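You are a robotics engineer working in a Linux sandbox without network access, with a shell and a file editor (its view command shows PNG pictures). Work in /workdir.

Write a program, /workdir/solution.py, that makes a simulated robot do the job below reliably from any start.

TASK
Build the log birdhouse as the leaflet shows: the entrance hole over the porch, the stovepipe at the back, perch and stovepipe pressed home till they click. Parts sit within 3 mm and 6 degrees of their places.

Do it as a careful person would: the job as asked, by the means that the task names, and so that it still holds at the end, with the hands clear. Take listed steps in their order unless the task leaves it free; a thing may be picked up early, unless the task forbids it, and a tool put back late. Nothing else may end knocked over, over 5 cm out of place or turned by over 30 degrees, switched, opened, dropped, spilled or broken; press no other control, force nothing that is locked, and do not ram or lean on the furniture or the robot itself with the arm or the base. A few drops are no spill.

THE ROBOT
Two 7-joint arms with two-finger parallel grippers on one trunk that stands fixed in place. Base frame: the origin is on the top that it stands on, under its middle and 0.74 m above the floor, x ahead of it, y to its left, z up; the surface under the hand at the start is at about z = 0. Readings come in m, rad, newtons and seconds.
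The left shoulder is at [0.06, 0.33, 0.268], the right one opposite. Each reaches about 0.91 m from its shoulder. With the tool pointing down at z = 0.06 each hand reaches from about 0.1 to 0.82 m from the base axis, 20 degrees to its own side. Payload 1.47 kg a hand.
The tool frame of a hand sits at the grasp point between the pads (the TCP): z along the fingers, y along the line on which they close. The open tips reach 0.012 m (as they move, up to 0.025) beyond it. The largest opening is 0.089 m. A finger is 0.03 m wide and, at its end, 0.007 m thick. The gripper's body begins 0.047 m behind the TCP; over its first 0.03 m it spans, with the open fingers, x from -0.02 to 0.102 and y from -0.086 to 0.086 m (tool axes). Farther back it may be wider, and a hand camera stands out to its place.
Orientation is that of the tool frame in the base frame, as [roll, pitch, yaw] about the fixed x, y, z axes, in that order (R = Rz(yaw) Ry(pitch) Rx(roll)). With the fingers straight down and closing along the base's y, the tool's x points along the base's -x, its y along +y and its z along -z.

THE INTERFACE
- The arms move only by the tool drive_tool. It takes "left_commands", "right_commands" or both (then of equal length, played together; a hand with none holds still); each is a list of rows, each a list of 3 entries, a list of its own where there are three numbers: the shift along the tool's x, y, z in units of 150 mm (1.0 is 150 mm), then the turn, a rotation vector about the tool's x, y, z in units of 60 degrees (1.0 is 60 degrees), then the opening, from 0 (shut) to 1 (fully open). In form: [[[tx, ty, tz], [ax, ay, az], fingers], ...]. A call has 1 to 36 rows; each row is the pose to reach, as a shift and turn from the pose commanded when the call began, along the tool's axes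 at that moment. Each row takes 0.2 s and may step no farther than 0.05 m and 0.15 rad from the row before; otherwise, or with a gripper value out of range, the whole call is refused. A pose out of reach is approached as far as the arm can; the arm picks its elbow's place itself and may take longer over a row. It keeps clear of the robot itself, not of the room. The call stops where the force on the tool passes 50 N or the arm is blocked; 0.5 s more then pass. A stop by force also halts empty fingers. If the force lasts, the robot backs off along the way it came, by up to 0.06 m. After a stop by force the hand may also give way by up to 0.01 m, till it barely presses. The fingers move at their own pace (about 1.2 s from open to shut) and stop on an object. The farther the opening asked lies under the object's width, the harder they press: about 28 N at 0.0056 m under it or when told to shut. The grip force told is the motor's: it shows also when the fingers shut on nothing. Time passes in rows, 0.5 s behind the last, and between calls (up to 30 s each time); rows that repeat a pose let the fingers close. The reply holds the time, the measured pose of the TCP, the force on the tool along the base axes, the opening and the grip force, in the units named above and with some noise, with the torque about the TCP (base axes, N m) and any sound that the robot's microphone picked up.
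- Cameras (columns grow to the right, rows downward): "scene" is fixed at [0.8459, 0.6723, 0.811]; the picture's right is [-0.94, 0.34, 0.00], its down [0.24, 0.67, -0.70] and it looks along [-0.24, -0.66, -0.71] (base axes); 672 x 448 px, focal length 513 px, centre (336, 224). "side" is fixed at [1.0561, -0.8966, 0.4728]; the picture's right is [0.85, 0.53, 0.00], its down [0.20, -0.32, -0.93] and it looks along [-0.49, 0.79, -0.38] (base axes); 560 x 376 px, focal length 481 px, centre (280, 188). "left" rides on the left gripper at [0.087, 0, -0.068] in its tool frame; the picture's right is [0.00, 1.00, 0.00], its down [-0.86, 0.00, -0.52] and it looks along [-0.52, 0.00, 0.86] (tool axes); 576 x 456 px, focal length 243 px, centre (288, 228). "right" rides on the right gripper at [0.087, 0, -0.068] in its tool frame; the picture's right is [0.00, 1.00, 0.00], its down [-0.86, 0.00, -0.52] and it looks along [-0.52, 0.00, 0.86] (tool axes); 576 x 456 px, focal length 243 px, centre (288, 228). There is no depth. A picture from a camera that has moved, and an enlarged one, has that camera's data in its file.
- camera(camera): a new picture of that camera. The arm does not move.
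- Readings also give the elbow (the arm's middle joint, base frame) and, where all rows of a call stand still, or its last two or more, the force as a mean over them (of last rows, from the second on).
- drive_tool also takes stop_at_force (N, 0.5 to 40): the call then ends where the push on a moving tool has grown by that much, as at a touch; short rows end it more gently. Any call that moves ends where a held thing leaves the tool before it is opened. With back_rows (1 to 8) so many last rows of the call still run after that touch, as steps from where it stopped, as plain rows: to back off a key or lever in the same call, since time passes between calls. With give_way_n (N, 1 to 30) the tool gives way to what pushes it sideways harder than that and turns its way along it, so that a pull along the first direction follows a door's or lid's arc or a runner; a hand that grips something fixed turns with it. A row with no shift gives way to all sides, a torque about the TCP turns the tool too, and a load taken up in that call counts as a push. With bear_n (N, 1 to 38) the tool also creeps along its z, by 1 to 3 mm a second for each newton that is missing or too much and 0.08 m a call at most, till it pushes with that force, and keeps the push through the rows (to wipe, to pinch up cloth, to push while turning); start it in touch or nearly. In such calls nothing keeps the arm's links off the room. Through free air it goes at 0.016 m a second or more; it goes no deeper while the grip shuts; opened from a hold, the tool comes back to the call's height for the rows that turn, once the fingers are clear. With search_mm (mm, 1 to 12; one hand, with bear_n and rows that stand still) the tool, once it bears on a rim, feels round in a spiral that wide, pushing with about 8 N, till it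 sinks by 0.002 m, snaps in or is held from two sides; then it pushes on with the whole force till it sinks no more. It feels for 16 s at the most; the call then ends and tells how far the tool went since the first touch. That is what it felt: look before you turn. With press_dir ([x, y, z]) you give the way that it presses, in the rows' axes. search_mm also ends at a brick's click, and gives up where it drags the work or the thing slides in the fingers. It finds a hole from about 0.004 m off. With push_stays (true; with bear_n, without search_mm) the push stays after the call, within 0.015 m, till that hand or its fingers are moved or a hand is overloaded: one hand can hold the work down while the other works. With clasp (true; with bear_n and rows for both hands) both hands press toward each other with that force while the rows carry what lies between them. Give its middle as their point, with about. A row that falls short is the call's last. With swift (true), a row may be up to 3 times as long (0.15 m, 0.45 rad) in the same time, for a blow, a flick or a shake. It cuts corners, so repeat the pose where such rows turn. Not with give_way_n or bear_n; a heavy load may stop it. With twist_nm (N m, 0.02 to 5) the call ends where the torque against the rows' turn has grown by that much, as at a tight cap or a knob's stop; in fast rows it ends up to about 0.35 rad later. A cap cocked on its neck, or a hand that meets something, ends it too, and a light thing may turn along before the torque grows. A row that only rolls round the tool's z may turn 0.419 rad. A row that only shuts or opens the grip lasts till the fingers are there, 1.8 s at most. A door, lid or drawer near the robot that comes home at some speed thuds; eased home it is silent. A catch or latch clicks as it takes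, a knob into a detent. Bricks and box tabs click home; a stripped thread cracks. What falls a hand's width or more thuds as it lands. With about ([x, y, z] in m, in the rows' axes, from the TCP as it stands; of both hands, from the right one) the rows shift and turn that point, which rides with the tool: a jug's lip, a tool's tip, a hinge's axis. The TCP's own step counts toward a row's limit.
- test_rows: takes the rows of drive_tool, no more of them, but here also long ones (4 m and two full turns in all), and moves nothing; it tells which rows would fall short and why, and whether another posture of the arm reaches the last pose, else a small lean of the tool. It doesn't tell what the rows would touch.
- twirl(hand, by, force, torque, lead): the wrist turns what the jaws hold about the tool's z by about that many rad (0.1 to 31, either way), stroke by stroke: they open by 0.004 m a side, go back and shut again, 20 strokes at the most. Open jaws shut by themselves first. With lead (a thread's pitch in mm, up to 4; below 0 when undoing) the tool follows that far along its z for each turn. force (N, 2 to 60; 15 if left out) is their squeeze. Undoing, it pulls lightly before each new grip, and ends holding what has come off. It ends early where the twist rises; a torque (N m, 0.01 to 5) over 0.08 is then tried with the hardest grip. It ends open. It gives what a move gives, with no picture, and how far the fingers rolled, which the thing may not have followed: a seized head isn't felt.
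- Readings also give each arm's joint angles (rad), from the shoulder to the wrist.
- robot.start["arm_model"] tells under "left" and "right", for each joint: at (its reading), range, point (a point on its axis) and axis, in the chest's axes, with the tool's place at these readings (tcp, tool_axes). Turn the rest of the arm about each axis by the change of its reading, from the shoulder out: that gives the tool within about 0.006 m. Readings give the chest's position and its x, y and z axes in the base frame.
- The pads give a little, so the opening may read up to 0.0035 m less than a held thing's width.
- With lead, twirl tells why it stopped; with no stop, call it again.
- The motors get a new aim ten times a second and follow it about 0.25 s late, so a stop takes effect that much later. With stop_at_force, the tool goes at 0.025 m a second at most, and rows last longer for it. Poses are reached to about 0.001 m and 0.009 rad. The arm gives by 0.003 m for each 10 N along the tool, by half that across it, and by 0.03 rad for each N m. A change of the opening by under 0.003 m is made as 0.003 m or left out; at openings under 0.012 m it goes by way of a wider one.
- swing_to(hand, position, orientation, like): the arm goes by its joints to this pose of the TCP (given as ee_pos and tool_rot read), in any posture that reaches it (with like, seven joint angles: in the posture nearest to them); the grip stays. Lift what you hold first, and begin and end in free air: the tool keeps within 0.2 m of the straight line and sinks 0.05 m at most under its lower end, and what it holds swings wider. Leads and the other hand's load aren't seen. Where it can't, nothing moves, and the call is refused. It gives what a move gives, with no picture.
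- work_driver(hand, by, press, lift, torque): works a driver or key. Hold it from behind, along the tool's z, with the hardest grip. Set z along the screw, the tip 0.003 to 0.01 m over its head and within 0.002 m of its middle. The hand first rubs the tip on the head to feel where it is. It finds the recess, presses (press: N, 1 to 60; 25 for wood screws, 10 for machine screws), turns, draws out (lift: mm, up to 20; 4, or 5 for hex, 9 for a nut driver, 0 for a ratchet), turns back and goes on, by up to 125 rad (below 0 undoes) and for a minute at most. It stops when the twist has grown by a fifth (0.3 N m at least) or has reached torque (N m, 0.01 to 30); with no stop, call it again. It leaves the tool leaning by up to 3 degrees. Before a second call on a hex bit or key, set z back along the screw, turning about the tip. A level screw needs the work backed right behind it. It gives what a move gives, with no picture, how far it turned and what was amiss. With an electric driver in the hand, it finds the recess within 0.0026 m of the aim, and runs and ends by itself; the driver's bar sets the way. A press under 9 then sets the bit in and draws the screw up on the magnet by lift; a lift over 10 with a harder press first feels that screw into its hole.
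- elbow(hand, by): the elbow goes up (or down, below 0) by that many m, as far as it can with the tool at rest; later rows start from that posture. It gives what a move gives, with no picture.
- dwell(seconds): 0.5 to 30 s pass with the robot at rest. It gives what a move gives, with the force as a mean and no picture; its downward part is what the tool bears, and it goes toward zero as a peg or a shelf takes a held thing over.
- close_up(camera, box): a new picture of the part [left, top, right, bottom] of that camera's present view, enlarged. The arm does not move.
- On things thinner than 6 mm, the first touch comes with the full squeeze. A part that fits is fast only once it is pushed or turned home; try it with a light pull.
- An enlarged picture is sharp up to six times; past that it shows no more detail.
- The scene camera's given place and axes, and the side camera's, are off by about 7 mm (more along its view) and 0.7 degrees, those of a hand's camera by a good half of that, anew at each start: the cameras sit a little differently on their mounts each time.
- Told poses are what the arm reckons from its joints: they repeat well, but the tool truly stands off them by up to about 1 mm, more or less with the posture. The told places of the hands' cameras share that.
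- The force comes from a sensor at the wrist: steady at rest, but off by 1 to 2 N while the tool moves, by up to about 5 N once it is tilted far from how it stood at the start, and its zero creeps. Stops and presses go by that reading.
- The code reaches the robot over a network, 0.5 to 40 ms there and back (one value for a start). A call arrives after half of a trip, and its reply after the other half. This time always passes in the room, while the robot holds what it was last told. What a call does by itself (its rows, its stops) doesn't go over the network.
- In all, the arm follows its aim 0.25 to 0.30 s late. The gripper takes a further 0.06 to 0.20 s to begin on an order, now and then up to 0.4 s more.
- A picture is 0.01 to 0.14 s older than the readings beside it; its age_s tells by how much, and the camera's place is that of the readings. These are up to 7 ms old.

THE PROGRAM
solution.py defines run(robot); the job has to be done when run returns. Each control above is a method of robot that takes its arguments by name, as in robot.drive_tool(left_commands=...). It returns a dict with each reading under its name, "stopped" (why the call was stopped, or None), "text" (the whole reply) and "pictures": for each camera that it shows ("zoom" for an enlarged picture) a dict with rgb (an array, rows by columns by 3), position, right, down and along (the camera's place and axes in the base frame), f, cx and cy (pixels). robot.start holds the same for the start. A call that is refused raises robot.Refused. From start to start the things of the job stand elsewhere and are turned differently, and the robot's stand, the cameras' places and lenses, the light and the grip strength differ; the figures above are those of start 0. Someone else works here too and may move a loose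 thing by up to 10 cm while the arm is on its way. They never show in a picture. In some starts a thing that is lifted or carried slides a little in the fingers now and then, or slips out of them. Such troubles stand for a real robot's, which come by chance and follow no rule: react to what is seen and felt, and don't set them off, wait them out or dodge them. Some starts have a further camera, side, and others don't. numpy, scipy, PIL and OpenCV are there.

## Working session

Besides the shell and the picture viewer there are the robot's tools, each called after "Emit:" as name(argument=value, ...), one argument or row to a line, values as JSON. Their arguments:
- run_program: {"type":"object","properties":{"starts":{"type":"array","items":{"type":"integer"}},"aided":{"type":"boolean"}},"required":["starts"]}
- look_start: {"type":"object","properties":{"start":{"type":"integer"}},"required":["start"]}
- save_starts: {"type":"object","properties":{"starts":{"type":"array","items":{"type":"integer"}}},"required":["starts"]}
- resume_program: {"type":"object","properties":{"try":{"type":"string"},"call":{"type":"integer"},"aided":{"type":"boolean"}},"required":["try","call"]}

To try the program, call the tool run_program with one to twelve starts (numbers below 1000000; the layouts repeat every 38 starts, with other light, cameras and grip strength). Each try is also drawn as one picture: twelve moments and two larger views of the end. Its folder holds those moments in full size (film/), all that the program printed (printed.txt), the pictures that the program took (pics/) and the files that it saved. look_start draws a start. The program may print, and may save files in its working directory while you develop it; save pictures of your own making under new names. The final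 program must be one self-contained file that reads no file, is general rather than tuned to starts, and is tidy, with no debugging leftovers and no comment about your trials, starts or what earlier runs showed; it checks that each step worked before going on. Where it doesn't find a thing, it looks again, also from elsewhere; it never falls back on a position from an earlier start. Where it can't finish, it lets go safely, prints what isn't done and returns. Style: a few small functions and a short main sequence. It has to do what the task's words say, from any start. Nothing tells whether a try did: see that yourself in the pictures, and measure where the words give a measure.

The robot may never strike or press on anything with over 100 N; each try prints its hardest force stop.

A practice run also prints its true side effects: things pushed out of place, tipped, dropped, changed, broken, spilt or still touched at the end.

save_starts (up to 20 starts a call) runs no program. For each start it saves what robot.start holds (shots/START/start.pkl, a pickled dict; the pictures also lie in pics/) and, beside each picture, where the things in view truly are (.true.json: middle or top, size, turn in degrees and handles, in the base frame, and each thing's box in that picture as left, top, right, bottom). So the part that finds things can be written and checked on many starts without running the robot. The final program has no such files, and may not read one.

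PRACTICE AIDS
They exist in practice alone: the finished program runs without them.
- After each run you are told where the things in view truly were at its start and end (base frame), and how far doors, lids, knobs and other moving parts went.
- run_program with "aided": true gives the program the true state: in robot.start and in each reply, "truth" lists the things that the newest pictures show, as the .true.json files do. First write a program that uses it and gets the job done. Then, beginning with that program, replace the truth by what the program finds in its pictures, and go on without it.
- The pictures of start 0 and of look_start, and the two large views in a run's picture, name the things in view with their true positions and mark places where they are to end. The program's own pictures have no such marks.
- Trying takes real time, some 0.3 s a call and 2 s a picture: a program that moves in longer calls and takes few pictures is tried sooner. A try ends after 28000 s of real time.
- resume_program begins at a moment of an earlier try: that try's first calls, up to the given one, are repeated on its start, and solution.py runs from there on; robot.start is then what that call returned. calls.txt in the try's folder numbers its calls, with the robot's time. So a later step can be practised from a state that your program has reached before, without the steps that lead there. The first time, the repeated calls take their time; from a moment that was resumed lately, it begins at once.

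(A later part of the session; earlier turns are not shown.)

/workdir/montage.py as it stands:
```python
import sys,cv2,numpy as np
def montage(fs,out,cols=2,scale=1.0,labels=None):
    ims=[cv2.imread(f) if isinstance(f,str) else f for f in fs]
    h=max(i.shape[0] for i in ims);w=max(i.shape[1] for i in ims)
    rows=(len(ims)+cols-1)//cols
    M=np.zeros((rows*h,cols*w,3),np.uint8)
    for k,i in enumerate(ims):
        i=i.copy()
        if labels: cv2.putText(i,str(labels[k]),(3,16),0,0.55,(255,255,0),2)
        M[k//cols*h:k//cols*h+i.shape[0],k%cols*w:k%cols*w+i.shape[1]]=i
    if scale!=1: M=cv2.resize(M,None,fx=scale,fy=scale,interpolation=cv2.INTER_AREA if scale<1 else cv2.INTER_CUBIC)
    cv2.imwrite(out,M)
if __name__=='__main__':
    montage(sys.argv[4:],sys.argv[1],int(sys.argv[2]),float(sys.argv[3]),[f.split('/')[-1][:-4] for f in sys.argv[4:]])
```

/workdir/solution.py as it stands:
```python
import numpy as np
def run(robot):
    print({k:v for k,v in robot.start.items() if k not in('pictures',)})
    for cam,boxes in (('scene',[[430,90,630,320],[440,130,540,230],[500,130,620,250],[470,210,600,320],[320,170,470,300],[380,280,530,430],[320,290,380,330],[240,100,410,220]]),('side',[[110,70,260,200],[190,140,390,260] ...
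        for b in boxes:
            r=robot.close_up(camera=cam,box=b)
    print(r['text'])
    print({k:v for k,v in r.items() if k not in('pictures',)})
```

View /workdir/v/a.png

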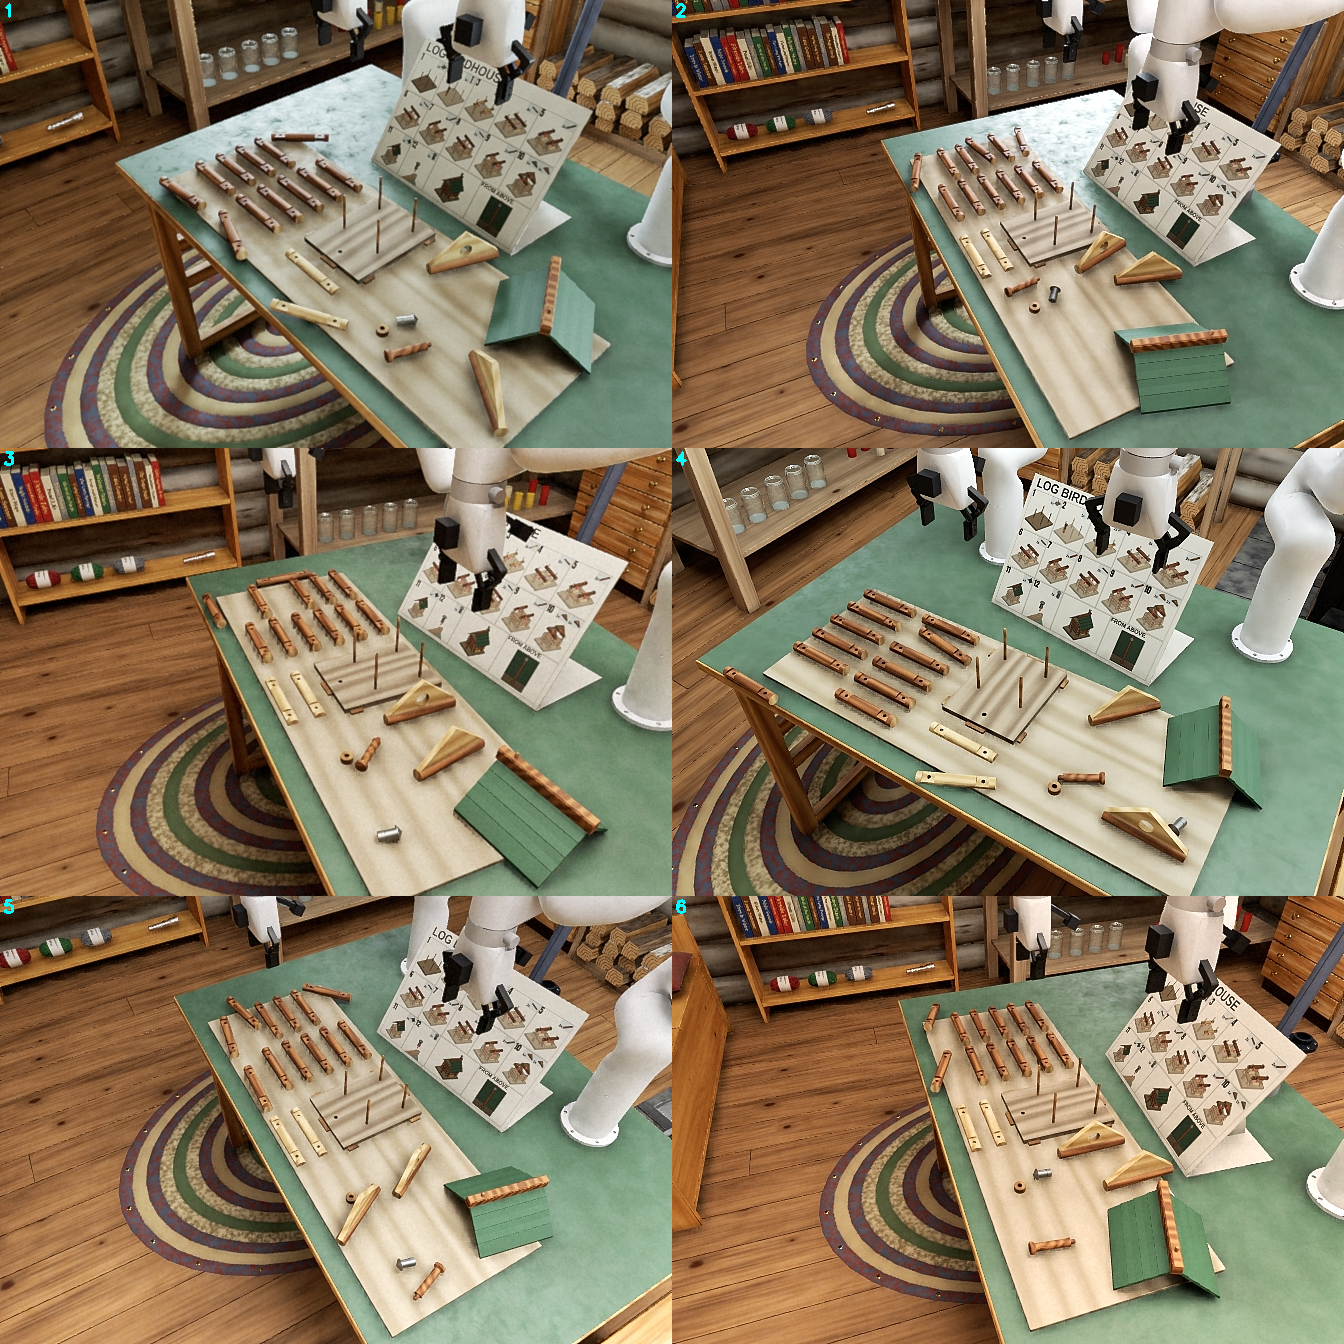

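View /workdir/v/b.png

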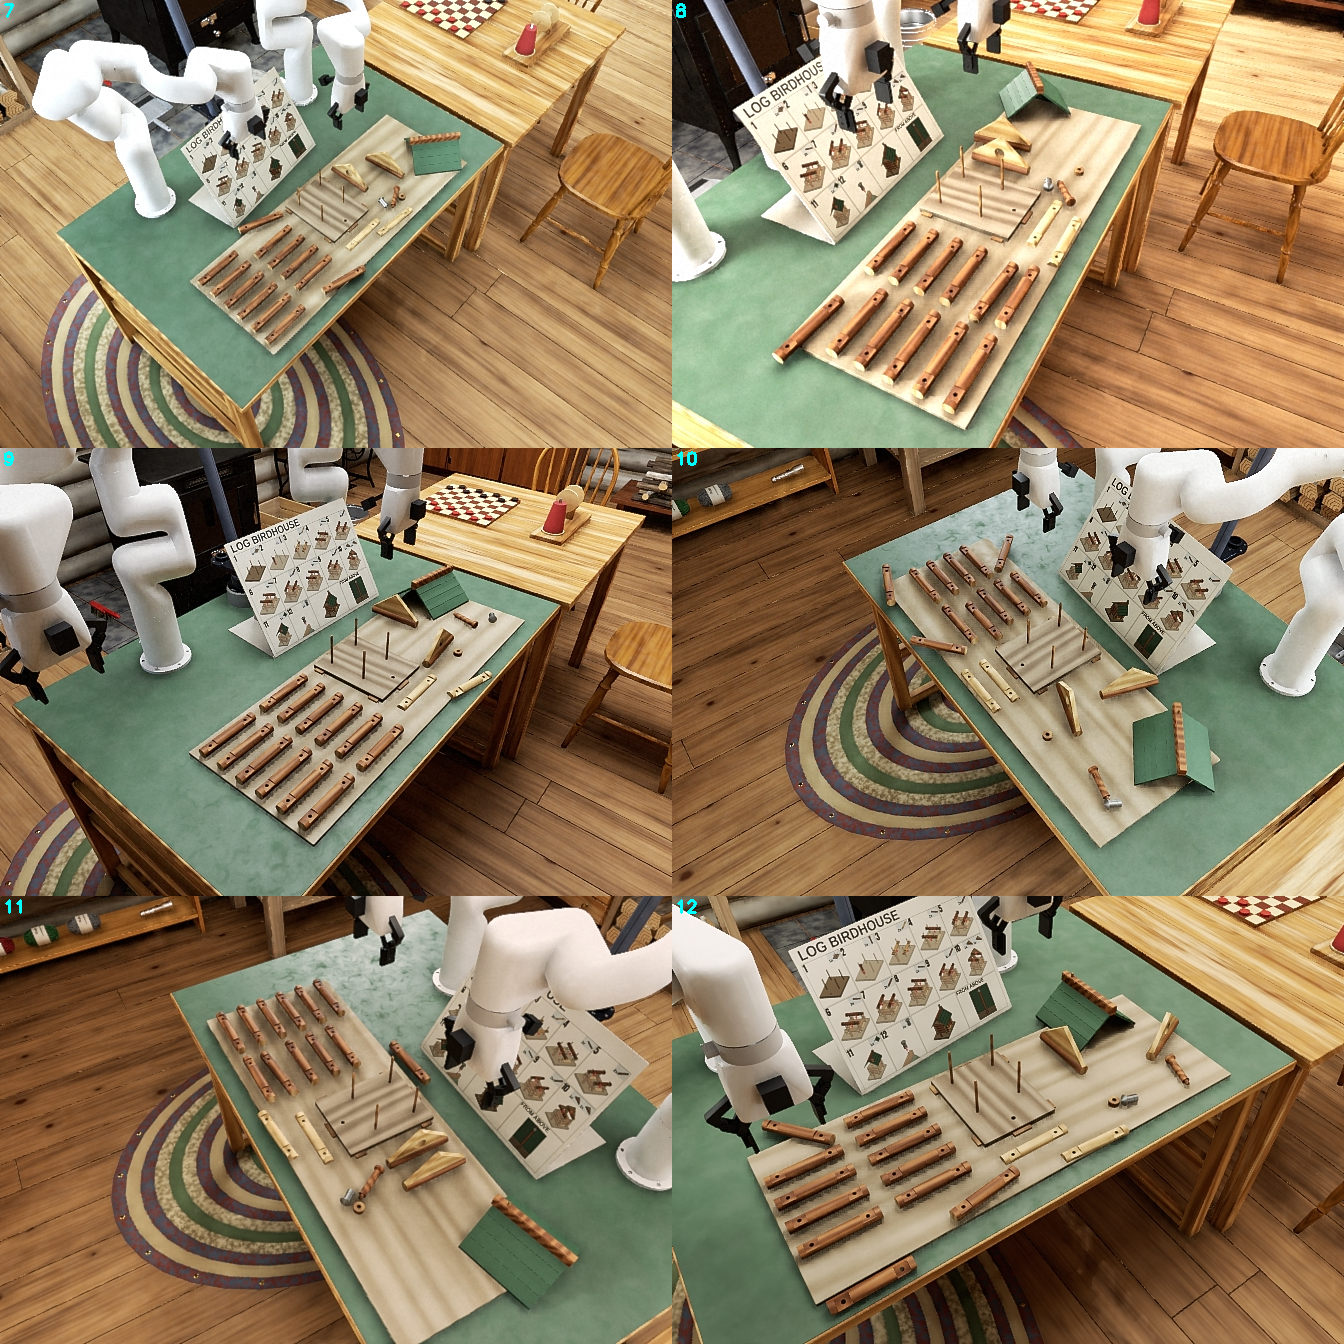

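```bash
cd /workdir; python3 - <<'E'
import json,glob,pickle
for i in range(20):
    names={}
    for f in glob.glob(f'/workdir/shots/{i}/pics/*.true.json'):
        for t in json.load(open(f))['things']:
            names[(t['name'],tuple(t['centre']))]=t
    s=pickle.load(open(f'shots/{i}/start.pkl','rb'))
    print(i,s['left_ee_pos'],s['right_ee_pos'],s['chest position'],{k:(p['f'],p['rgb'].shape[:2]) for k,p in s['pictures'].items()})
    print('   ',[(t['name'][:3],t['centre'],int(t['yaw']),t['tilt']) for k,t in names.items() if abs(t['yaw']-90)>0.1 or t['tilt']])
E
```

```text
0 [0.4446, 0.1277, 0.2576] [0.3729, -0.2736, 0.3024] [0.0002, 0.0, 0.2679] {'scene': (513.1, (448, 672)), 'right': (243.1, (456, 576)), 'left': (243.1, (456, 576)), 'side': (480.9, (376, 560))}
    [('spl', [0.715, 0.001, 0.011], -82, 18), ('not', [0.701, -0.251, 0.02], 99, 0), ('not', [0.368, -0.246, 0.02], 72, 0), ('not', [0.404, -0.446, 0.02], -97, 0), ('ent', [0.409, 0.078, 0.049], -159, 0), ('pla', [0.566, 0.088, 0.049], 173, 0)]
1 [0.3844, 0.0744, 0.3549] [0.3747, -0.2713, 0.3064] [-0.0, 0.0, 0.2679] {'scene': (605.1, (448, 672)), 'right': (243.1, (456, 576)), 'left': (243.1, (456, 576)), 'side': (483.2, (376, 560))}
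    [('spl', [0.704, 0.03, 0.014], 118, 0), ('not', [0.691, -0.232, 0.02], 73, 0), ('not', [0.7, -0.417, 0.02], -82, 0), ('not', [0.366, -0.434, 0.02], -42, 0), ('ent', [0.406, 0.117, 0.049], -22, 0), ('pla', [0.599, 0.331, 0.049], -125, 0)]
2 [0.3774, 0.101, 0.3192] [0.369, -0.2795, 0.3438] [-0.0001, 0.0, 0.2679] {'scene': (511.5, (448, 672)), 'right': (243.1, (456, 576)), 'left': (243.1, (456, 576)), 'side': (514.7, (376, 560))}
    [('not', [0.708, -0.417, 0.019], -113, 16), ('not', [0.51, -0.445, 0.02], -80, 0), ('not', [0.451, -0.436, 0.02], 92, 0), ('not', [0.382, -0.442, 0.02], -106, 0), ('ent', [0.438, 0.071, 0.049], 14, 0), ('pla', [0.385, 0.168, 0.049], -17, 0)]
3 [0.4182, 0.1993, 0.2632] [0.5495, -0.3302, 0.2632] [0.0001, 0.0001, 0.268] {'scene': (571.2, (448, 672)), 'right': (243.1, (456, 576)), 'left': (243.1, (456, 576)), 'side': (504.6, (376, 560))}
    [('not', [0.725, -0.337, 0.011], 92, 42), ('not', [0.523, -0.424, 0.011], 0, 0), ('ent', [0.465, 0.185, 0.049], -180, 0), ('pla', [0.481, 0.311, 0.049], 11, 0)]
4 [0.3747, 0.114, 0.3265] [0.4013, -0.2309, 0.2837] [-0.0, -0.0, 0.2681] {'scene': (600.4, (448, 672)), 'right': (243.1, (456, 576)), 'left': (243.1, (456, 576)), 'side': (457.0, (376, 560))}
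    [('spl', [0.708, -0.012, 0.014], -67, 13), ('not', [0.743, -0.491, 0.011], -92, 180), ('not', [0.45, -0.228, 0.02], -100, 0), ('ent', [0.637, 0.303, 0.049], 89, 0), ('pla', [0.417, 0.169, 0.049], 140, 0)]
5 [0.3602, 0.1528, 0.3214] [0.5504, -0.3298, 0.2163] [-0.0001, 0.0001, 0.2681] {'scene': (492.8, (448, 672)), 'right': (243.1, (456, 576)), 'left': (243.1, (456, 576)), 'side': (490.4, (376, 560))}
    [('not', [0.683, -0.114, 0.02], -93, 0), ('not', [0.677, -0.309, 0.02], -100, 0), ('not', [0.609, -0.377, 0.02], -79, 0), ('not', [0.371, -0.349, 0.02], -49, 0), ('ent', [0.492, 0.246, 0.049], -151, 0), ('pla', [0.641, 0.279, 0.049], -151, 0)]
6 [0.3759, 0.1079, 0.3465] [0.4797, -0.2667, 0.2515] [0.0001, -0.0001, 0.2679] {'scene': (503.4, (448, 672)), 'right': (243.1, (456, 576)), 'left': (243.1, (456, 576)), 'side': (404.2, (376, 560))}
    [('not', [0.701, -0.255, 0.02], -114, 0), ('not', [0.674, -0.505, 0.019], 70, 7), ('ent', [0.465, 0.085, 0.049], -180, 0), ('pla', [0.413, 0.186, 0.049], -178, 0)]
7 [0.434, 0.1604, 0.2574] [0.358, -0.1596, 0.3388] [-0.0001, -0.0001, 0.2678] {'scene': (615.4, (448, 672)), 'right': (243.1, (456, 576)), 'left': (243.1, (456, 576)), 'side': (516.5, (376, 560))}
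    [('spl', [0.676, 0.101, 0.014], -96, 0), ('not', [0.697, -0.159, 0.02], 75, 0), ('not', [0.375, -0.174, 0.02], 69, 0), ('ent', [0.465, 0.135, 0.049], -180, 0), ('pla', [0.517, 0.249, 0.049], 6, 0)]
8 [0.418, 0.199, 0.2596] [0.3739, -0.1164, 0.295] [0.0, 0.0001, 0.268] {'scene': (549.2, (448, 672)), 'right': (243.1, (456, 576)), 'left': (243.1, (456, 576)), 'side': (516.5, (376, 560))}
    [('spl', [0.691, 0.02, 0.014], 92, 0), ('not', [0.628, -0.16, 0.02], -93, 0), ('not', [0.39, -0.366, 0.02], 86, 0), ('ent', [0.465, 0.185, 0.049], 180, 0), ('pla', [0.432, 0.26, 0.049], 6, 0)]
9 [0.4469, 0.1203, 0.2572] [0.3151, -0.6393, 0.2687] [0.0002, 0.0, 0.2679] {'scene': (511.0, (448, 672)), 'right': (243.1, (456, 576)), 'left': (243.1, (456, 576)), 'side': (516.5, (376, 560))}
    [('spl', [0.716, 0.053, 0.012], 77, 14), ('ent', [0.594, 0.113, 0.049], 95, 0), ('pla', [0.418, 0.176, 0.049], -178, 0)]
10 [0.3832, 0.0813, 0.2885] [0.4079, -0.2191, 0.2825] [0.0001, 0.0002, 0.268] {'scene': (615.4, (448, 672)), 'right': (243.1, (456, 576)), 'left': (243.1, (456, 576)), 'side': (497.3, (376, 560))}
    [('not', [0.696, -0.22, 0.02], 130, 0), ('not', [0.694, -0.481, 0.02], -113, 0), ('not', [0.56, -0.224, 0.02], -90, 0), ('not', [0.371, -0.404, 0.02], -138, 0), ('ent', [0.553, 0.112, 0.049], -112, 0), ('pla', [0.402, 0.147, 0.049], 163, 0)]
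11 [0.4393, 0.1458, 0.2811] [0.4174, -0.1991, 0.3186] [-0.0001, 0.0001, 0.268] {'scene': (545.2, (448, 672)), 'right': (243.1, (456, 576)), 'left': (243.1, (456, 576)), 'side': (516.5, (376, 560))}
    [('spl', [0.698, -0.092, 0.014], 94, 0), ('not', [0.624, -0.243, 0.02], 95, 0), ('not', [0.338, -0.136, 0.011], 92, 0), ('ent', [0.465, 0.085, 0.049], 180, 0), ('pla', [0.465, 0.145, 0.049], 180, 0)]
12 [0.4352, 0.1572, 0.3009] [0.5497, -0.3301, 0.2163] [-0.0, 0.0001, 0.2681] {'scene': (582.4, (448, 672)), 'right': (243.1, (456, 576)), 'left': (243.1, (456, 576)), 'side': (516.5, (376, 560))}
    [('spl', [0.695, 0.144, 0.014], 86, 0), ('not', [0.681, -0.086, 0.02], 98, 0), ('not', [0.724, -0.316, 0.011], 90, 42), ('not', [0.37, -0.301, 0.02], 40, 0), ('ent', [0.55, 0.452, 0.049], -65, 0), ('pla', [0.465, 0.245, 0.049], -180, 0)]
13 [0.4974, 0.0915, 0.2525] [0.4716, -0.2869, 0.267] [-0.0002, -0.0001, 0.2679] {'scene': (567.7, (448, 672)), 'right': (243.1, (456, 576)), 'left': (243.1, (456, 576)), 'side': (516.5, (376, 560))}
    [('not', [0.375, -0.255, 0.02], -83, 0), ('not', [0.4, -0.458, 0.02], 81, 0), ('ent', [0.465, 0.085, 0.049], -180, 0), ('pla', [0.465, 0.145, 0.049], -180, 0)]
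14 [0.4892, 0.093, 0.3138] [0.4211, -0.2513, 0.3127] [0.0001, -0.0002, 0.2681] {'scene': (505.9, (448, 672)), 'right': (243.1, (456, 576)), 'left': (243.1, (456, 576)), 'side': (505.9, (376, 560))}
    [('spl', [0.624, -0.07, 0.014], 93, 0), ('not', [0.672, -0.467, 0.02], -85, 0), ('not', [0.337, -0.281, 0.011], -86, 0), ('ent', [0.586, 0.144, 0.049], 102, 0), ('pla', [0.465, 0.145, 0.049], -180, 0)]
15 [0.4463, 0.1224, 0.2522] [0.4323, -0.1675, 0.2953] [0.0001, 0.0001, 0.268] {'scene': (568.1, (448, 672)), 'right': (243.1, (456, 576)), 'left': (243.1, (456, 576)), 'side': (516.5, (376, 560))}
    [('not', [0.617, -0.397, 0.02], 80, 0), ('not', [0.349, -0.111, 0.011], -90, 0), ('ent', [0.465, 0.135, 0.049], 180, 0), ('pla', [0.465, 0.195, 0.049], 180, 0)]
16 [0.3488, 0.1786, 0.3382] [0.3726, -0.1206, 0.3396] [-0.0001, 0.0002, 0.268] {'scene': (615.4, (448, 672)), 'right': (243.1, (456, 576)), 'left': (243.1, (456, 576)), 'side': (465.1, (376, 560))}
    [('not', [0.738, -0.139, 0.011], 93, 180), ('not', [0.69, -0.348, 0.02], 67, 0), ('not', [0.633, -0.13, 0.02], -73, 0), ('not', [0.557, -0.36, 0.02], -80, 0), ('not', [0.337, -0.196, 0.011], -91, 0), ('not', [0.365, -0.361, 0.02], -63, 0), ('ent', [0.418, 0.211, 0.049], 24, 0), ('pla', [0.57, 0.252, 0.049], 26, 0)]
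17 [0.4581, 0.0673, 0.2618] [0.3788, -0.2661, 0.3108] [0.0001, -0.0, 0.2681] {'scene': (548.5, (448, 672)), 'right': (243.1, (456, 576)), 'left': (243.1, (456, 576)), 'side': (516.5, (376, 560))}
    [('not', [0.687, -0.211, 0.02], -69, 0), ('not', [0.448, -0.427, 0.02], 88, 0), ('ent', [0.586, 0.148, 0.049], -85, 0), ('pla', [0.393, 0.118, 0.049], 105, 0)]
18 [0.3861, 0.0664, 0.2992] [0.3954, -0.2402, 0.2769] [0.0001, -0.0002, 0.2681] {'scene': (489.5, (448, 672)), 'right': (243.1, (456, 576)), 'left': (243.1, (456, 576)), 'side': (516.5, (376, 560))}
    [('spl', [0.692, -0.116, 0.014], 74, 0), ('not', [0.729, -0.314, 0.011], -87, 90), ('not', [0.689, -0.511, 0.018], 63, 7), ('not', [0.554, -0.225, 0.02], 82, 0), ('not', [0.522, -0.457, 0.02], -93, 0), ('ent', [0.465, 0.085, 0.049], -180, 0), ('pla', [0.461, 0.197, 0.049], -135, 0)]
19 [0.4295, 0.1738, 0.302] [0.4103, -0.7092, 0.2973] [0.0002, 0.0, 0.268] {'scene': (526.3, (448, 672)), 'right': (243.1, (456, 576)), 'left': (243.1, (456, 576)), 'side': (434.6, (376, 560))}
    [('spl', [0.634, -0.029, 0.014], 91, 0), ('not', [0.696, -0.459, 0.019], -80, 7), ('not', [0.455, -0.439, 0.02], -74, 0), ('not', [0.391, -0.312, 0.02], 13, 0), ('ent', [0.465, 0.135, 0.049], -180, 0), ('pla', [0.649, 0.391, 0.049], 99, 0)]
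```

```bash
cd /workdir; cat > lib0.py <<'E'
import numpy as np, time
from scipy.spatial.transform import Rotation as Rot
def down(yaw):
    "tool pointing down; yaw=direction (deg) of the tool's x axis"
    c,s=np.cos(np.radians(yaw)),np.sin(np.radians(yaw))
    return np.array([[c,s,0],[s,-c,0],[0,0,-1.]])
class Arm:
    def __init__(s,robot,name):
        s.robot=robot;s.name=name;s.grip=1.0;s.take(robot.start)
    def take(s,r):
        s.r=r;n=s.name
        s.p=np.array(r[n+'_ee_pos']);s.R=Rot.from_euler('xyz',r[n+'_tool_rot']).as_matrix()
        s.q=np.array(r[n+'_joint angles']);s.F=np.array(r[n+'_force']);s.T=np.array(r[n+'_ft_torque']);s.gap=r[n+'_finger_gap']
    def rows(s,p,R=None,grip=None,step=0.04,astep=0.14):
        R=s.R if R is None else R
        if grip is not None: s.grip=grip
        d=s.R.T@(np.array(p)-s.p);w=Rot.from_matrix(s.R.T@R).as_rotvec()
        n=max(1,int(np.ceil(np.linalg.norm(d)/step)),int(np.ceil(np.linalg.norm(w)/astep)))
        return [[(d*k/n/0.15).tolist(),(w*k/n/(np.pi/3)).tolist(),s.grip] for k in range(1,n+1)]
    def go(s,p,R=None,grip=None,step=0.04,astep=0.14,**kw):
        rows=s.rows(p,R,grip,step,astep)
        r=s.robot.drive_tool(**{s.name+'_commands':rows[:36]},**kw);s.take(r)
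        print(s.name,'go',np.round(p,4),'->',s.p,'q',s.q,'F',s.F,'gap',s.gap,r['stopped'])
        return r
E
cat lib0.py > solution.py; cat >> solution.py <<'E'
def run(robot):
    import os
    print(os.getcwd(),os.listdir('.'))
    L=Arm(robot,'left');R=Arm(robot,'right')
    r=R.go([0.4,-0.4,0.3]); print(r['text'],r.keys(),r.get('pictures',{}).keys())
    L.go([0.42,0.05,0.27],down(90))
    print(L.r['text'])
    L.go([0.42,0.0,0.25],Rot.from_euler('y',25,degrees=True).as_matrix()@down(0))
    r=robot.camera(camera='left'); print(r['text'],r.keys())
    for b in ([140,60,440,300],[160,80,300,190],[280,80,420,190],[160,170,300,280],[280,170,420,280]):
        robot.close_up(camera='left',box=b)
E
```

```text
(no output)
```

Emit:
run_program(
  starts=[0],
)

```text
start 0: the program ran to its end; ended at 5 s after 9 calls; force stops 0; side effects: none; picture: runs/003_start0/film.png
truly, at the start (base frame, m): split sill log middle [0.715, 0.001, 0.011], turned -82.0 degrees; split sill log middle [0.634, -0.05, 0.014], turned 90.0 degrees; notched log middle [0.701, -0.251, 0.02], turned 99.0 degrees; notched log middle [0.67, -0.42, 0.02], turned 90.0 degrees; notched log middle [0.616, -0.25, 0.02], turned 90.0 degrees; notched log middle [0.616, -0.42, 0.02], turned 90.0 degrees; notched log middle [0.562, -0.25, 0.02], turned 90.0 degrees; notched log middle [0.562, -0.42, 0.02], turned 90.0 degrees; notched log middle [0.508, -0.25, 0.02], turned 90.0 degrees; notched log middle [0.508, -0.42, 0.02], turned 90.0 degrees; notched log middle [0.454, -0.25, 0.02], turned 90.0 degrees; notched log middle [0.454, -0.42, 0.02], turned 90.0 degrees; notched log middle [0.368, -0.246, 0.02], turned 72.0 degrees; notched log middle [0.404, -0.446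, 0.02], turned -97.0 degrees; entrance gable middle [0.409, 0.078, 0.049], turned -159.0 degrees; plain gable middle [0.566, 0.088, 0.049], turned 173.0 degrees
truly, at the end (base frame, m): split sill log middle [0.715, 0.001, 0.011], turned -82.0 degrees; split sill log middle [0.634, -0.05, 0.014], turned 90.0 degrees; notched log middle [0.701, -0.251, 0.02], turned 99.0 degrees; notched log middle [0.67, -0.42, 0.02], turned 90.0 degrees; notched log middle [0.616, -0.25, 0.02], turned 90.0 degrees; notched log middle [0.616, -0.42, 0.02], turned 90.0 degrees; notched log middle [0.562, -0.25, 0.02], turned 90.0 degrees; notched log middle [0.562, -0.42, 0.02], turned 90.0 degrees; notched log middle [0.508, -0.25, 0.02], turned 90.0 degrees; notched log middle [0.508, -0.42, 0.02], turned 90.0 degrees; notched log middle [0.454, -0.25, 0.02], turned 90.0 degrees; notched log middle [0.454, -0.42, 0.02], turned 90.0 degrees; notched log middle [0.368, -0.246, 0.02], turned 72.0 degrees; notched log middle [0.404, -0.446, 0.02], turned -97.0 degrees; entrance gable middle [0.409, 0.078, 0.049], turned -159.0 degrees; plain gable middle [0.566, 0.088, 0.049], turned 173.0 degrees
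0 ['.link', 'solution.py', 'printed.txt', 'pics']
right go [ 0.4 -0.4  0.3] -> [ 0.3999 -0.4003  0.2995] q [ 1.133 -0.929 -0.892  2.211 -0.67   1.614 -2.684] F [-0.1  0.   0. ] gap 0.0887 None
clock: 1.4
left_ee_pos: [0.4446, 0.1276, 0.2576]
left_tool_rot: [3.141, 0.0, 3.14]
left_force: [0.1, 0.0, 0.1]
left_ft_torque: [-0.01, 0.01, 0.0]
left_finger_gap: 0.0887
left_grasp_force: 0.1
left_joint angles: [0.789, -0.141, -0.288, 2.103, -0.044, 1.175, -2.623]
left_elbow: [0.0769, 0.3341, 0.5649]
right_ee_pos: [0.3999, -0.4003, 0.2995]
right_tool_rot: [3.138, 0.0, -3.14]
right_force: [-0.1, 0.0, 0.0]
right_ft_torque: [-0.02, 0.0, -0.01]
right_finger_gap: 0.0887
right_grasp_force: 0.0
right_joint angles: [1.133, -0.929, -0.892, 2.211, -0.67, 1.614, -2.684]
right_elbow: [0.0059, -0.5419, 0.47]
right joints allow a turn about the tool's z of: [6.283, -1.047]
chest position: [0.0002, 0.0, 0.2679]
chest axes: [[1.0, 0.0, 0.0], [0.0, 1.0, 0.0], [0.0, 0.0, 1.0]] dict_keys(['stopped', 'text', 'clock', 'left_ee_pos', 'left_tool_rot', 'left_force', 'left_ft_torque', 'left_finger_gap', 'left_grasp_force', 'left_joint angles', 'left_elbow', 'right_ee_pos', 'right_tool_rot', 'right_force', 'right_ft_torque', 'right_finger_gap', 'right_grasp_force', 'right_joint angles', 'right_elbow', "right joints allow a turn about the tool's z of", 'chest position', 'chest axes', 'pictures']) dict_keys([])
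left go [0.42 0.05 0.27] -> [0.4199 0.0508 0.269 ] q [ 2.998 -1.796 -0.672  1.859 -1.553  2.48  -3.06 ] F [-0.1  0.   0.3] gap 0.0887 None
clock: 4.5
left_ee_pos: [0.4199, 0.0508, 0.269]
left_tool_rot: [-3.133, 0.009, 1.604]
left_force: [-0.1, 0.0, 0.3]
left_ft_torque: [-0.02, -0.01, 0.0]
left_finger_gap: 0.0887
left_grasp_force: 0.0
left_joint angles: [2.998, -1.796, -0.672, 1.859, -1.553, 2.48, -3.06]
left_elbow: [0.356, 0.339, 0.2429]
right_ee_pos: [0.4, -0.3996, 0.2996]
right_tool_rot: [-3.142, 0.002, -3.14]
right_force: [0.2, 0.0, -0.1]
right_ft_torque: [0.0, 0.05, -0.01]
right_finger_gap: 0.0887
right_grasp_force: 0.0
right_joint angles: [1.133, -0.927, -0.888, 2.213, -0.672, 1.613, -2.681]
right_elbow: [0.0062, -0.5412, 0.47]
left joints allow a turn about the tool's z of: [0.0, -6.109]
chest position: [0.0002, 0.0, 0.2679]
chest axes: [[1.0, 0.0, 0.0], [0.0, 1.0, 0.0], [0.0, 0.0, 1.0]]
left go [0.42 0.   0.25] -> [0.4206 0.0516 0.2691] q [ 2.998 -1.789 -0.679  1.855 -1.553  2.482 -3.061] F [-0.1  0.2  0. ] gap 0.0887 None
taken dict_keys(['stopped', 'text', 'taken', 'pictures'])
```

```bash
cd /workdir; cat lib0.py > solution.py; cat >> solution.py <<'E'
def run(robot):
    L=Arm(robot,'left');R=Arm(robot,'right')
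    t=time.time()
    L.go([0.42,0.05,0.27],down(270))
    L.go([0.40,0.0,0.20],Rot.from_euler('y',25,degrees=True).as_matrix()@down(0))
    print(time.time()-t)
    r=robot.camera(camera='left')
    for b in ([140,40,440,280],[160,70,300,180],[280,70,420,180],[160,160,300,270],[280,160,420,270]):
        robot.close_up(camera='left',box=b)
    print(time.time()-t)
E
```

```text
(no output)
```

Emit:
run_program(
  starts=[0],
)

```text
start 0: the program ran to its end; ended at 6 s after 8 calls; force stops 0; side effects: none; picture: runs/004_start0/film.png
truly, at the start (base frame, m): split sill log middle [0.715, 0.001, 0.011], turned -82.0 degrees; split sill log middle [0.634, -0.05, 0.014], turned 90.0 degrees; notched log middle [0.701, -0.251, 0.02], turned 99.0 degrees; notched log middle [0.67, -0.42, 0.02], turned 90.0 degrees; notched log middle [0.616, -0.25, 0.02], turned 90.0 degrees; notched log middle [0.616, -0.42, 0.02], turned 90.0 degrees; notched log middle [0.562, -0.25, 0.02], turned 90.0 degrees; notched log middle [0.562, -0.42, 0.02], turned 90.0 degrees; notched log middle [0.508, -0.25, 0.02], turned 90.0 degrees; notched log middle [0.508, -0.42, 0.02], turned 90.0 degrees; notched log middle [0.454, -0.25, 0.02], turned 90.0 degrees; notched log middle [0.454, -0.42, 0.02], turned 90.0 degrees; notched log middle [0.368, -0.246, 0.02], turned 72.0 degrees; notched log middle [0.404, -0.446, 0.02], turned -97.0 degrees; entrance gable middle [0.409, 0.078, 0.049], turned -159.0 degrees; plain gable middle [0.566, 0.088, 0.049], turned 173.0 degrees
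truly, at the end (base frame, m): split sill log middle [0.715, 0.001, 0.011], turned -82.0 degrees; split sill log middle [0.634, -0.05, 0.014], turned 90.0 degrees; notched log middle [0.701, -0.251, 0.02], turned 99.0 degrees; notched log middle [0.67, -0.42, 0.02], turned 90.0 degrees; notched log middle [0.616, -0.25, 0.02], turned 90.0 degrees; notched log middle [0.616, -0.42, 0.02], turned 90.0 degrees; notched log middle [0.562, -0.25, 0.02], turned 90.0 degrees; notched log middle [0.562, -0.42, 0.02], turned 90.0 degrees; notched log middle [0.508, -0.25, 0.02], turned 90.0 degrees; notched log middle [0.508, -0.42, 0.02], turned 90.0 degrees; notched log middle [0.454, -0.25, 0.02], turned 90.0 degrees; notched log middle [0.454, -0.42, 0.02], turned 90.0 degrees; notched log middle [0.368, -0.246, 0.02], turned 72.0 degrees; notched log middle [0.404, -0.446, 0.02], turned -97.0 degrees; entrance gable middle [0.409, 0.078, 0.049], turned -159.0 degrees; plain gable middle [0.566, 0.088, 0.049], turned 173.0 degrees
left go [0.42 0.05 0.27] -> [0.4202 0.0494 0.2694] q [ 0.761 -0.066 -0.096  1.993 -0.009  1.216 -0.902] F [-0.5  0.   0.1] gap 0.0887 None
left go [0.4 0.  0.2] -> [ 3.995e-01 -3.000e-04  2.006e-01] q [ 0.796  0.316 -0.178  1.709  0.307  1.492  0.532] F [ 0.9 -0.9 -0.8] gap 0.0887 None
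2.6685335636138916
5.1366260051727295
```

```bash
cd /workdir; ls runs/004_start0/pics; python3 montage.py v/a.png 2 1 runs/004_start0/pics/00[3-8]*.png
```

```text
000_left.json
000_left.png
000_right.json
000_right.png
000_scene.json
000_scene.png
000_side.json
000_side.png
004_left.json
004_left.png
005_zoom.json
005_zoom.png
006_zoom.json
006_zoom.png
007_zoom.json
007_zoom.png
008_zoom.json
008_zoom.png
009_zoom.json
009_zoom.png
```

View /workdir/v/a.png

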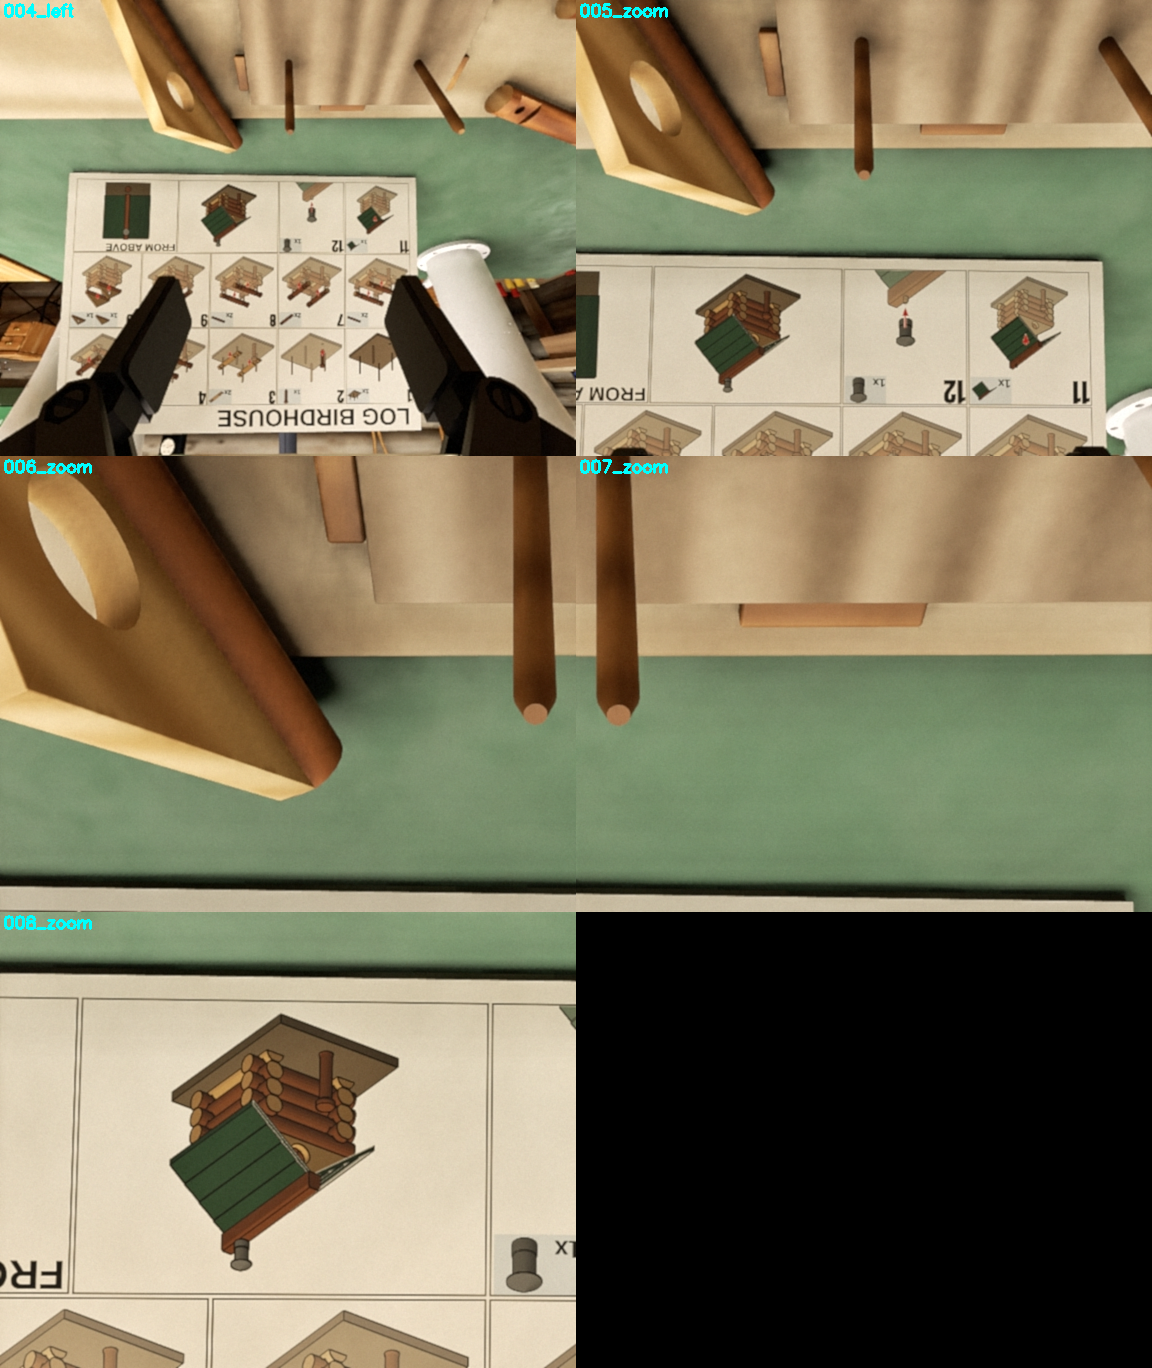

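```bash
cd /workdir; cat >> lib0.py <<'E'
def proj(p,X):
    d=np.array(X)-np.array(p['position']);z=d@np.array(p['along'])
    return np.stack([p['cx']+p['f']*(d@np.array(p['right']))/z,p['cy']+p['f']*(d@np.array(p['down']))/z],-1)
def zoom(robot,cam,pic,X,k):
    u,v=proj(pic,X);h,w=pic['rgb'].shape[:2];a,b=w/k/2,h/k/2
    u=np.clip(u,a,w-a);v=np.clip(v,b,h-b)
    return robot.close_up(camera=cam,box=[int(u-a),int(v-b),int(u+a),int(v+b)])['pictures']['zoom']
E
cat lib0.py > solution.py; cat >> solution.py <<'E'
def run(robot):
    L=Arm(robot,'left');R=Arm(robot,'right')
    L.go([0.42,0.05,0.27],down(270))
    L.go([0.38,0.0,0.30],Rot.from_euler('y',25,degrees=True).as_matrix()@down(0))
    r=robot.camera(camera='left')
    for v in (120,190,260):
      for u in (130,220,310):
        robot.close_up(camera='left',box=[u,v,u+110,v+87])
E
```

```text
(no output)
```

Emit:
run_program(
  starts=[0],
)

```text
start 0: the program ran to its end; ended at 6 s after 12 calls; force stops 0; side effects: none; picture: runs/005_start0/film.png
truly, at the start (base frame, m): split sill log middle [0.715, 0.001, 0.011], turned -82.0 degrees; split sill log middle [0.634, -0.05, 0.014], turned 90.0 degrees; notched log middle [0.701, -0.251, 0.02], turned 99.0 degrees; notched log middle [0.67, -0.42, 0.02], turned 90.0 degrees; notched log middle [0.616, -0.25, 0.02], turned 90.0 degrees; notched log middle [0.616, -0.42, 0.02], turned 90.0 degrees; notched log middle [0.562, -0.25, 0.02], turned 90.0 degrees; notched log middle [0.562, -0.42, 0.02], turned 90.0 degrees; notched log middle [0.508, -0.25, 0.02], turned 90.0 degrees; notched log middle [0.508, -0.42, 0.02], turned 90.0 degrees; notched log middle [0.454, -0.25, 0.02], turned 90.0 degrees; notched log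 middle [0.454, -0.42, 0.02], turned 90.0 degrees; notched log middle [0.368, -0.246, 0.02], turned 72.0 degrees; notched log middle [0.404, -0.446, 0.02], turned -97.0 degrees; entrance gable middle [0.409, 0.078, 0.049], turned -159.0 degrees; plain gable middle [0.566, 0.088, 0.049], turned 173.0 degrees
truly, at the end (base frame, m): split sill log middle [0.715, 0.001, 0.011], turned -82.0 degrees; split sill log middle [0.634, -0.05, 0.014], turned 90.0 degrees; notched log middle [0.701, -0.251, 0.02], turned 99.0 degrees; notched log middle [0.67, -0.42, 0.02], turned 90.0 degrees; notched log middle [0.616, -0.25, 0.02], turned 90.0 degrees; notched log middle [0.616, -0.42, 0.02], turned 90.0 degrees; notched log middle [0.562, -0.25, 0.02], turned 90.0 degrees; notched log middle [0.562, -0.42, 0.02], turned 90.0 degrees; notched log middle [0.508, -0.25, 0.02], turned 90.0 degrees; notched log middle [0.508, -0.42, 0.02], turned 90.0 degrees; notched log middle [0.454, -0.25, 0.02], turned 90.0 degrees; notched log middle [0.454, -0.42, 0.02], turned 90.0 degrees; notched log middle [0.368, -0.246, 0.02], turned 72.0 degrees; notched log middle [0.404, -0.446, 0.02], turned -97.0 degrees; entrance gable middle [0.409, 0.078, 0.049], turned -159.0 degrees; plain gable middle [0.566, 0.088, 0.049], turned 173.0 degrees
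left go [0.42 0.05 0.27] -> [0.4203 0.0494 0.2704] q [ 0.761 -0.066 -0.096  1.991 -0.009  1.218 -0.904] F [-0.2  0.   0.5] gap 0.0887 None
left go [0.38 0.   0.3 ] -> [0.3805 0.0005 0.2995] q [ 0.749  0.22  -0.11   1.559  0.284  1.719  0.628] F [ 0.9 -0.7 -0.8] gap 0.0887 None
```

```bash
cd /workdir; python3 -c "
from montage import *
import glob
fs=sorted(glob.glob('runs/005_start0/pics/*zoom.png'))
montage([cv2.imread(f)[::-1,::-1] for f in fs[::-1]],'v/a.png',3,0.9)
"
```

```text
(no output)
```

View /workdir/v/a.png

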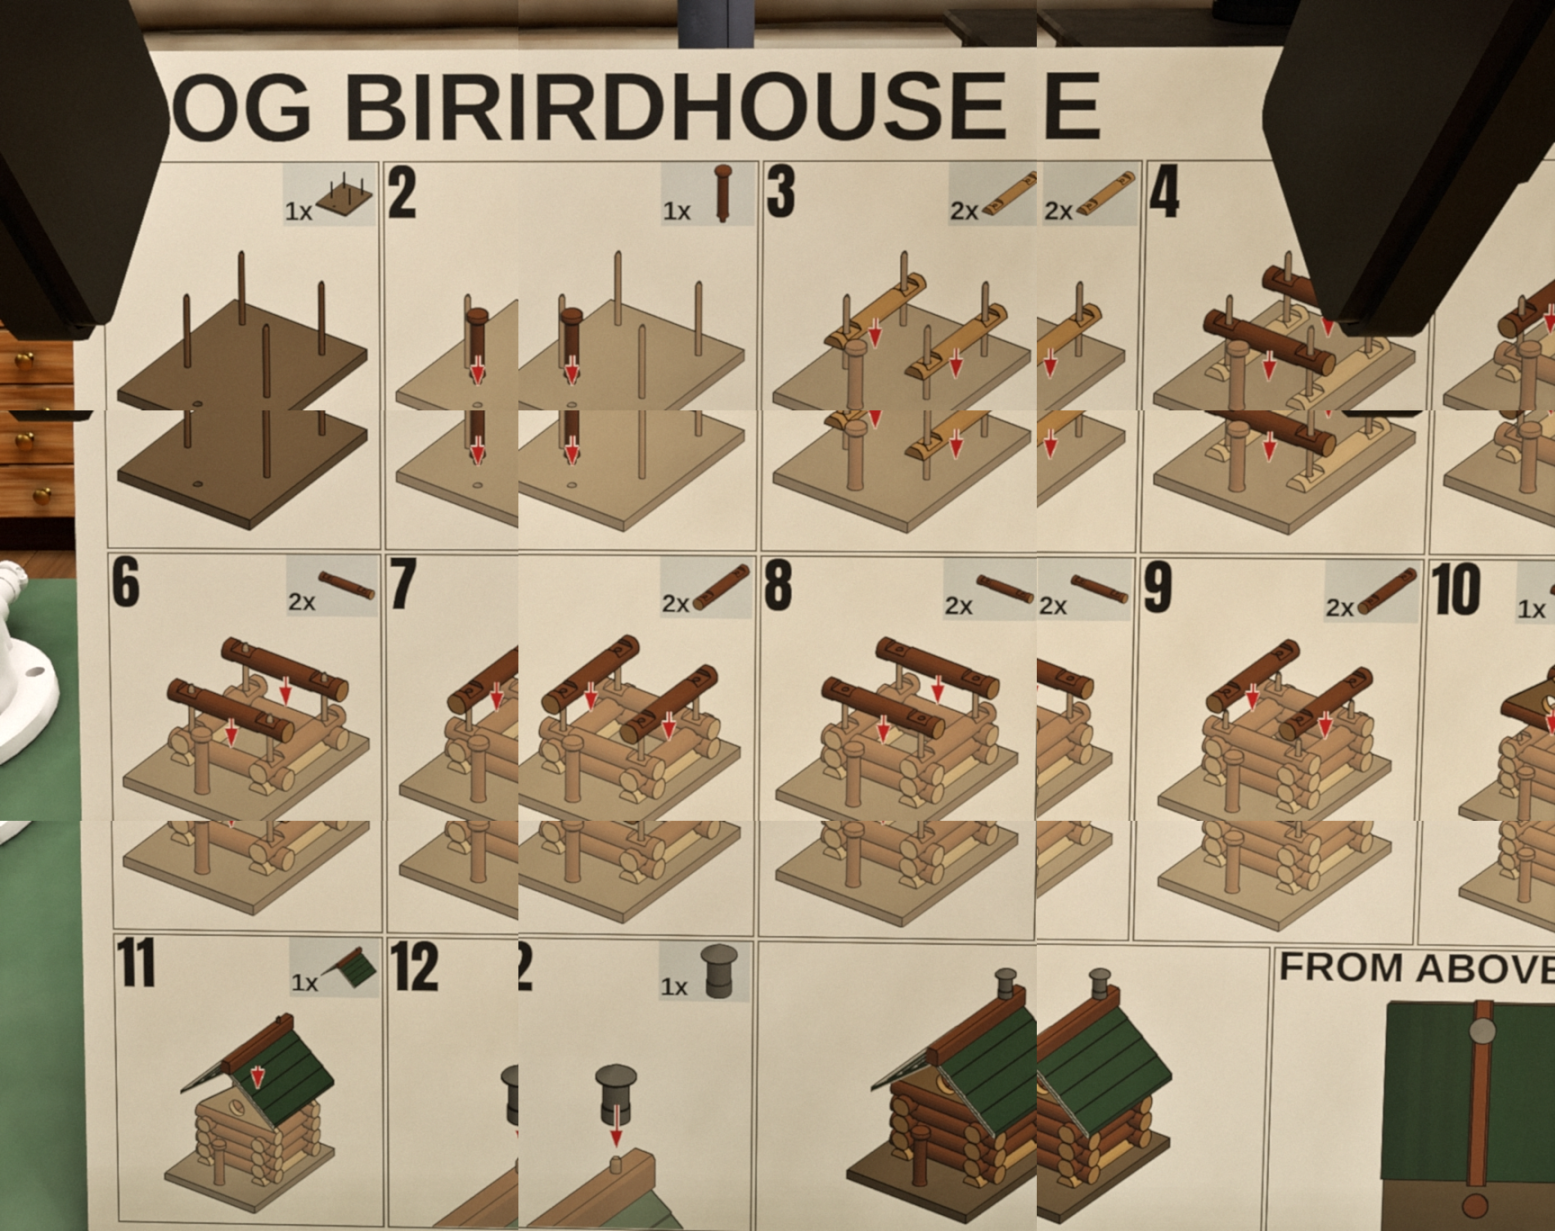

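```bash
cd /workdir; cat >> lib0.py <<'E'
CAMP=np.array([0.087,0,-0.068]);CAMA=np.array([-0.5166,0,0.8563])
def view_pose(X,dist,az,el):
    "camera at azimuth az, elevation el from X"
    a,e=np.radians(az),np.radians(el)
    u=np.array([np.cos(a)*np.cos(e),np.sin(a)*np.cos(e),np.sin(e)])
    R0=down(az)
    tilt=np.arctan2(0.5166,0.8563)
    ax=np.array([-np.sin(a),np.cos(a),0])
    R=Rot.from_rotvec(ax*((np.pi/2-e)-tilt)).as_matrix()@R0
    return np.array(X)+dist*u-R@CAMP,R
E
cat lib0.py > solution.py; cat >> solution.py <<'E'
def run(robot):
    L=Arm(robot,'left');R=Arm(robot,'right')
    def look(A,X,d,az,el,ks=(3,),more=()):
        A.go(*view_pose(X,d,az,el))
        A.go(*view_pose(X,d,az,el))
        p=robot.camera(camera=A.name)['pictures'][A.name]
        for k in ks: zoom(robot,A.name,p,X,k)
        for Y,k in more: zoom(robot,A.name,p,Y,k)
    perch=[0.50,0.155,0.02];pipe=[0.655,0.145,0.02];roof=[0.52,0.31,0.05]
    look(L,[0.58,0.15,0.02],0.24,180,90,(),[(perch,4),(pipe,5),([0.566,0.088,0.049],2.5)])
    look(L,roof,0.26,180,90,(2,))
    look(L,roof,0.28,270,50,(2,))
    look(L,[0.65,0.15,0.02],0.24,330,55,(5,),[(perch,5)])
    look(L,roof,0.28,400,40,(2,))
    look(R,[0.454,-0.25,0.02],0.2,180,90,(2.5,),[([0.454,-0.205,0.02],6)])
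    look(R,[0.454,-0.25,0.02],0.22,180,55,(2.5,),[([0.454,-0.205,0.02],6)])
    look(R,[0.634,-0.05,0.02],0.24,180,90,(3,),[([0.634,-0.005,0.02],6),([0.56,-0.05,0.02],6),([0.48,-0.05,0.05],1.7)])
    look(R,[0.5,-0.05,0.04],0.26,90,70,(1.7,))
E
```

```text
(no output)
```

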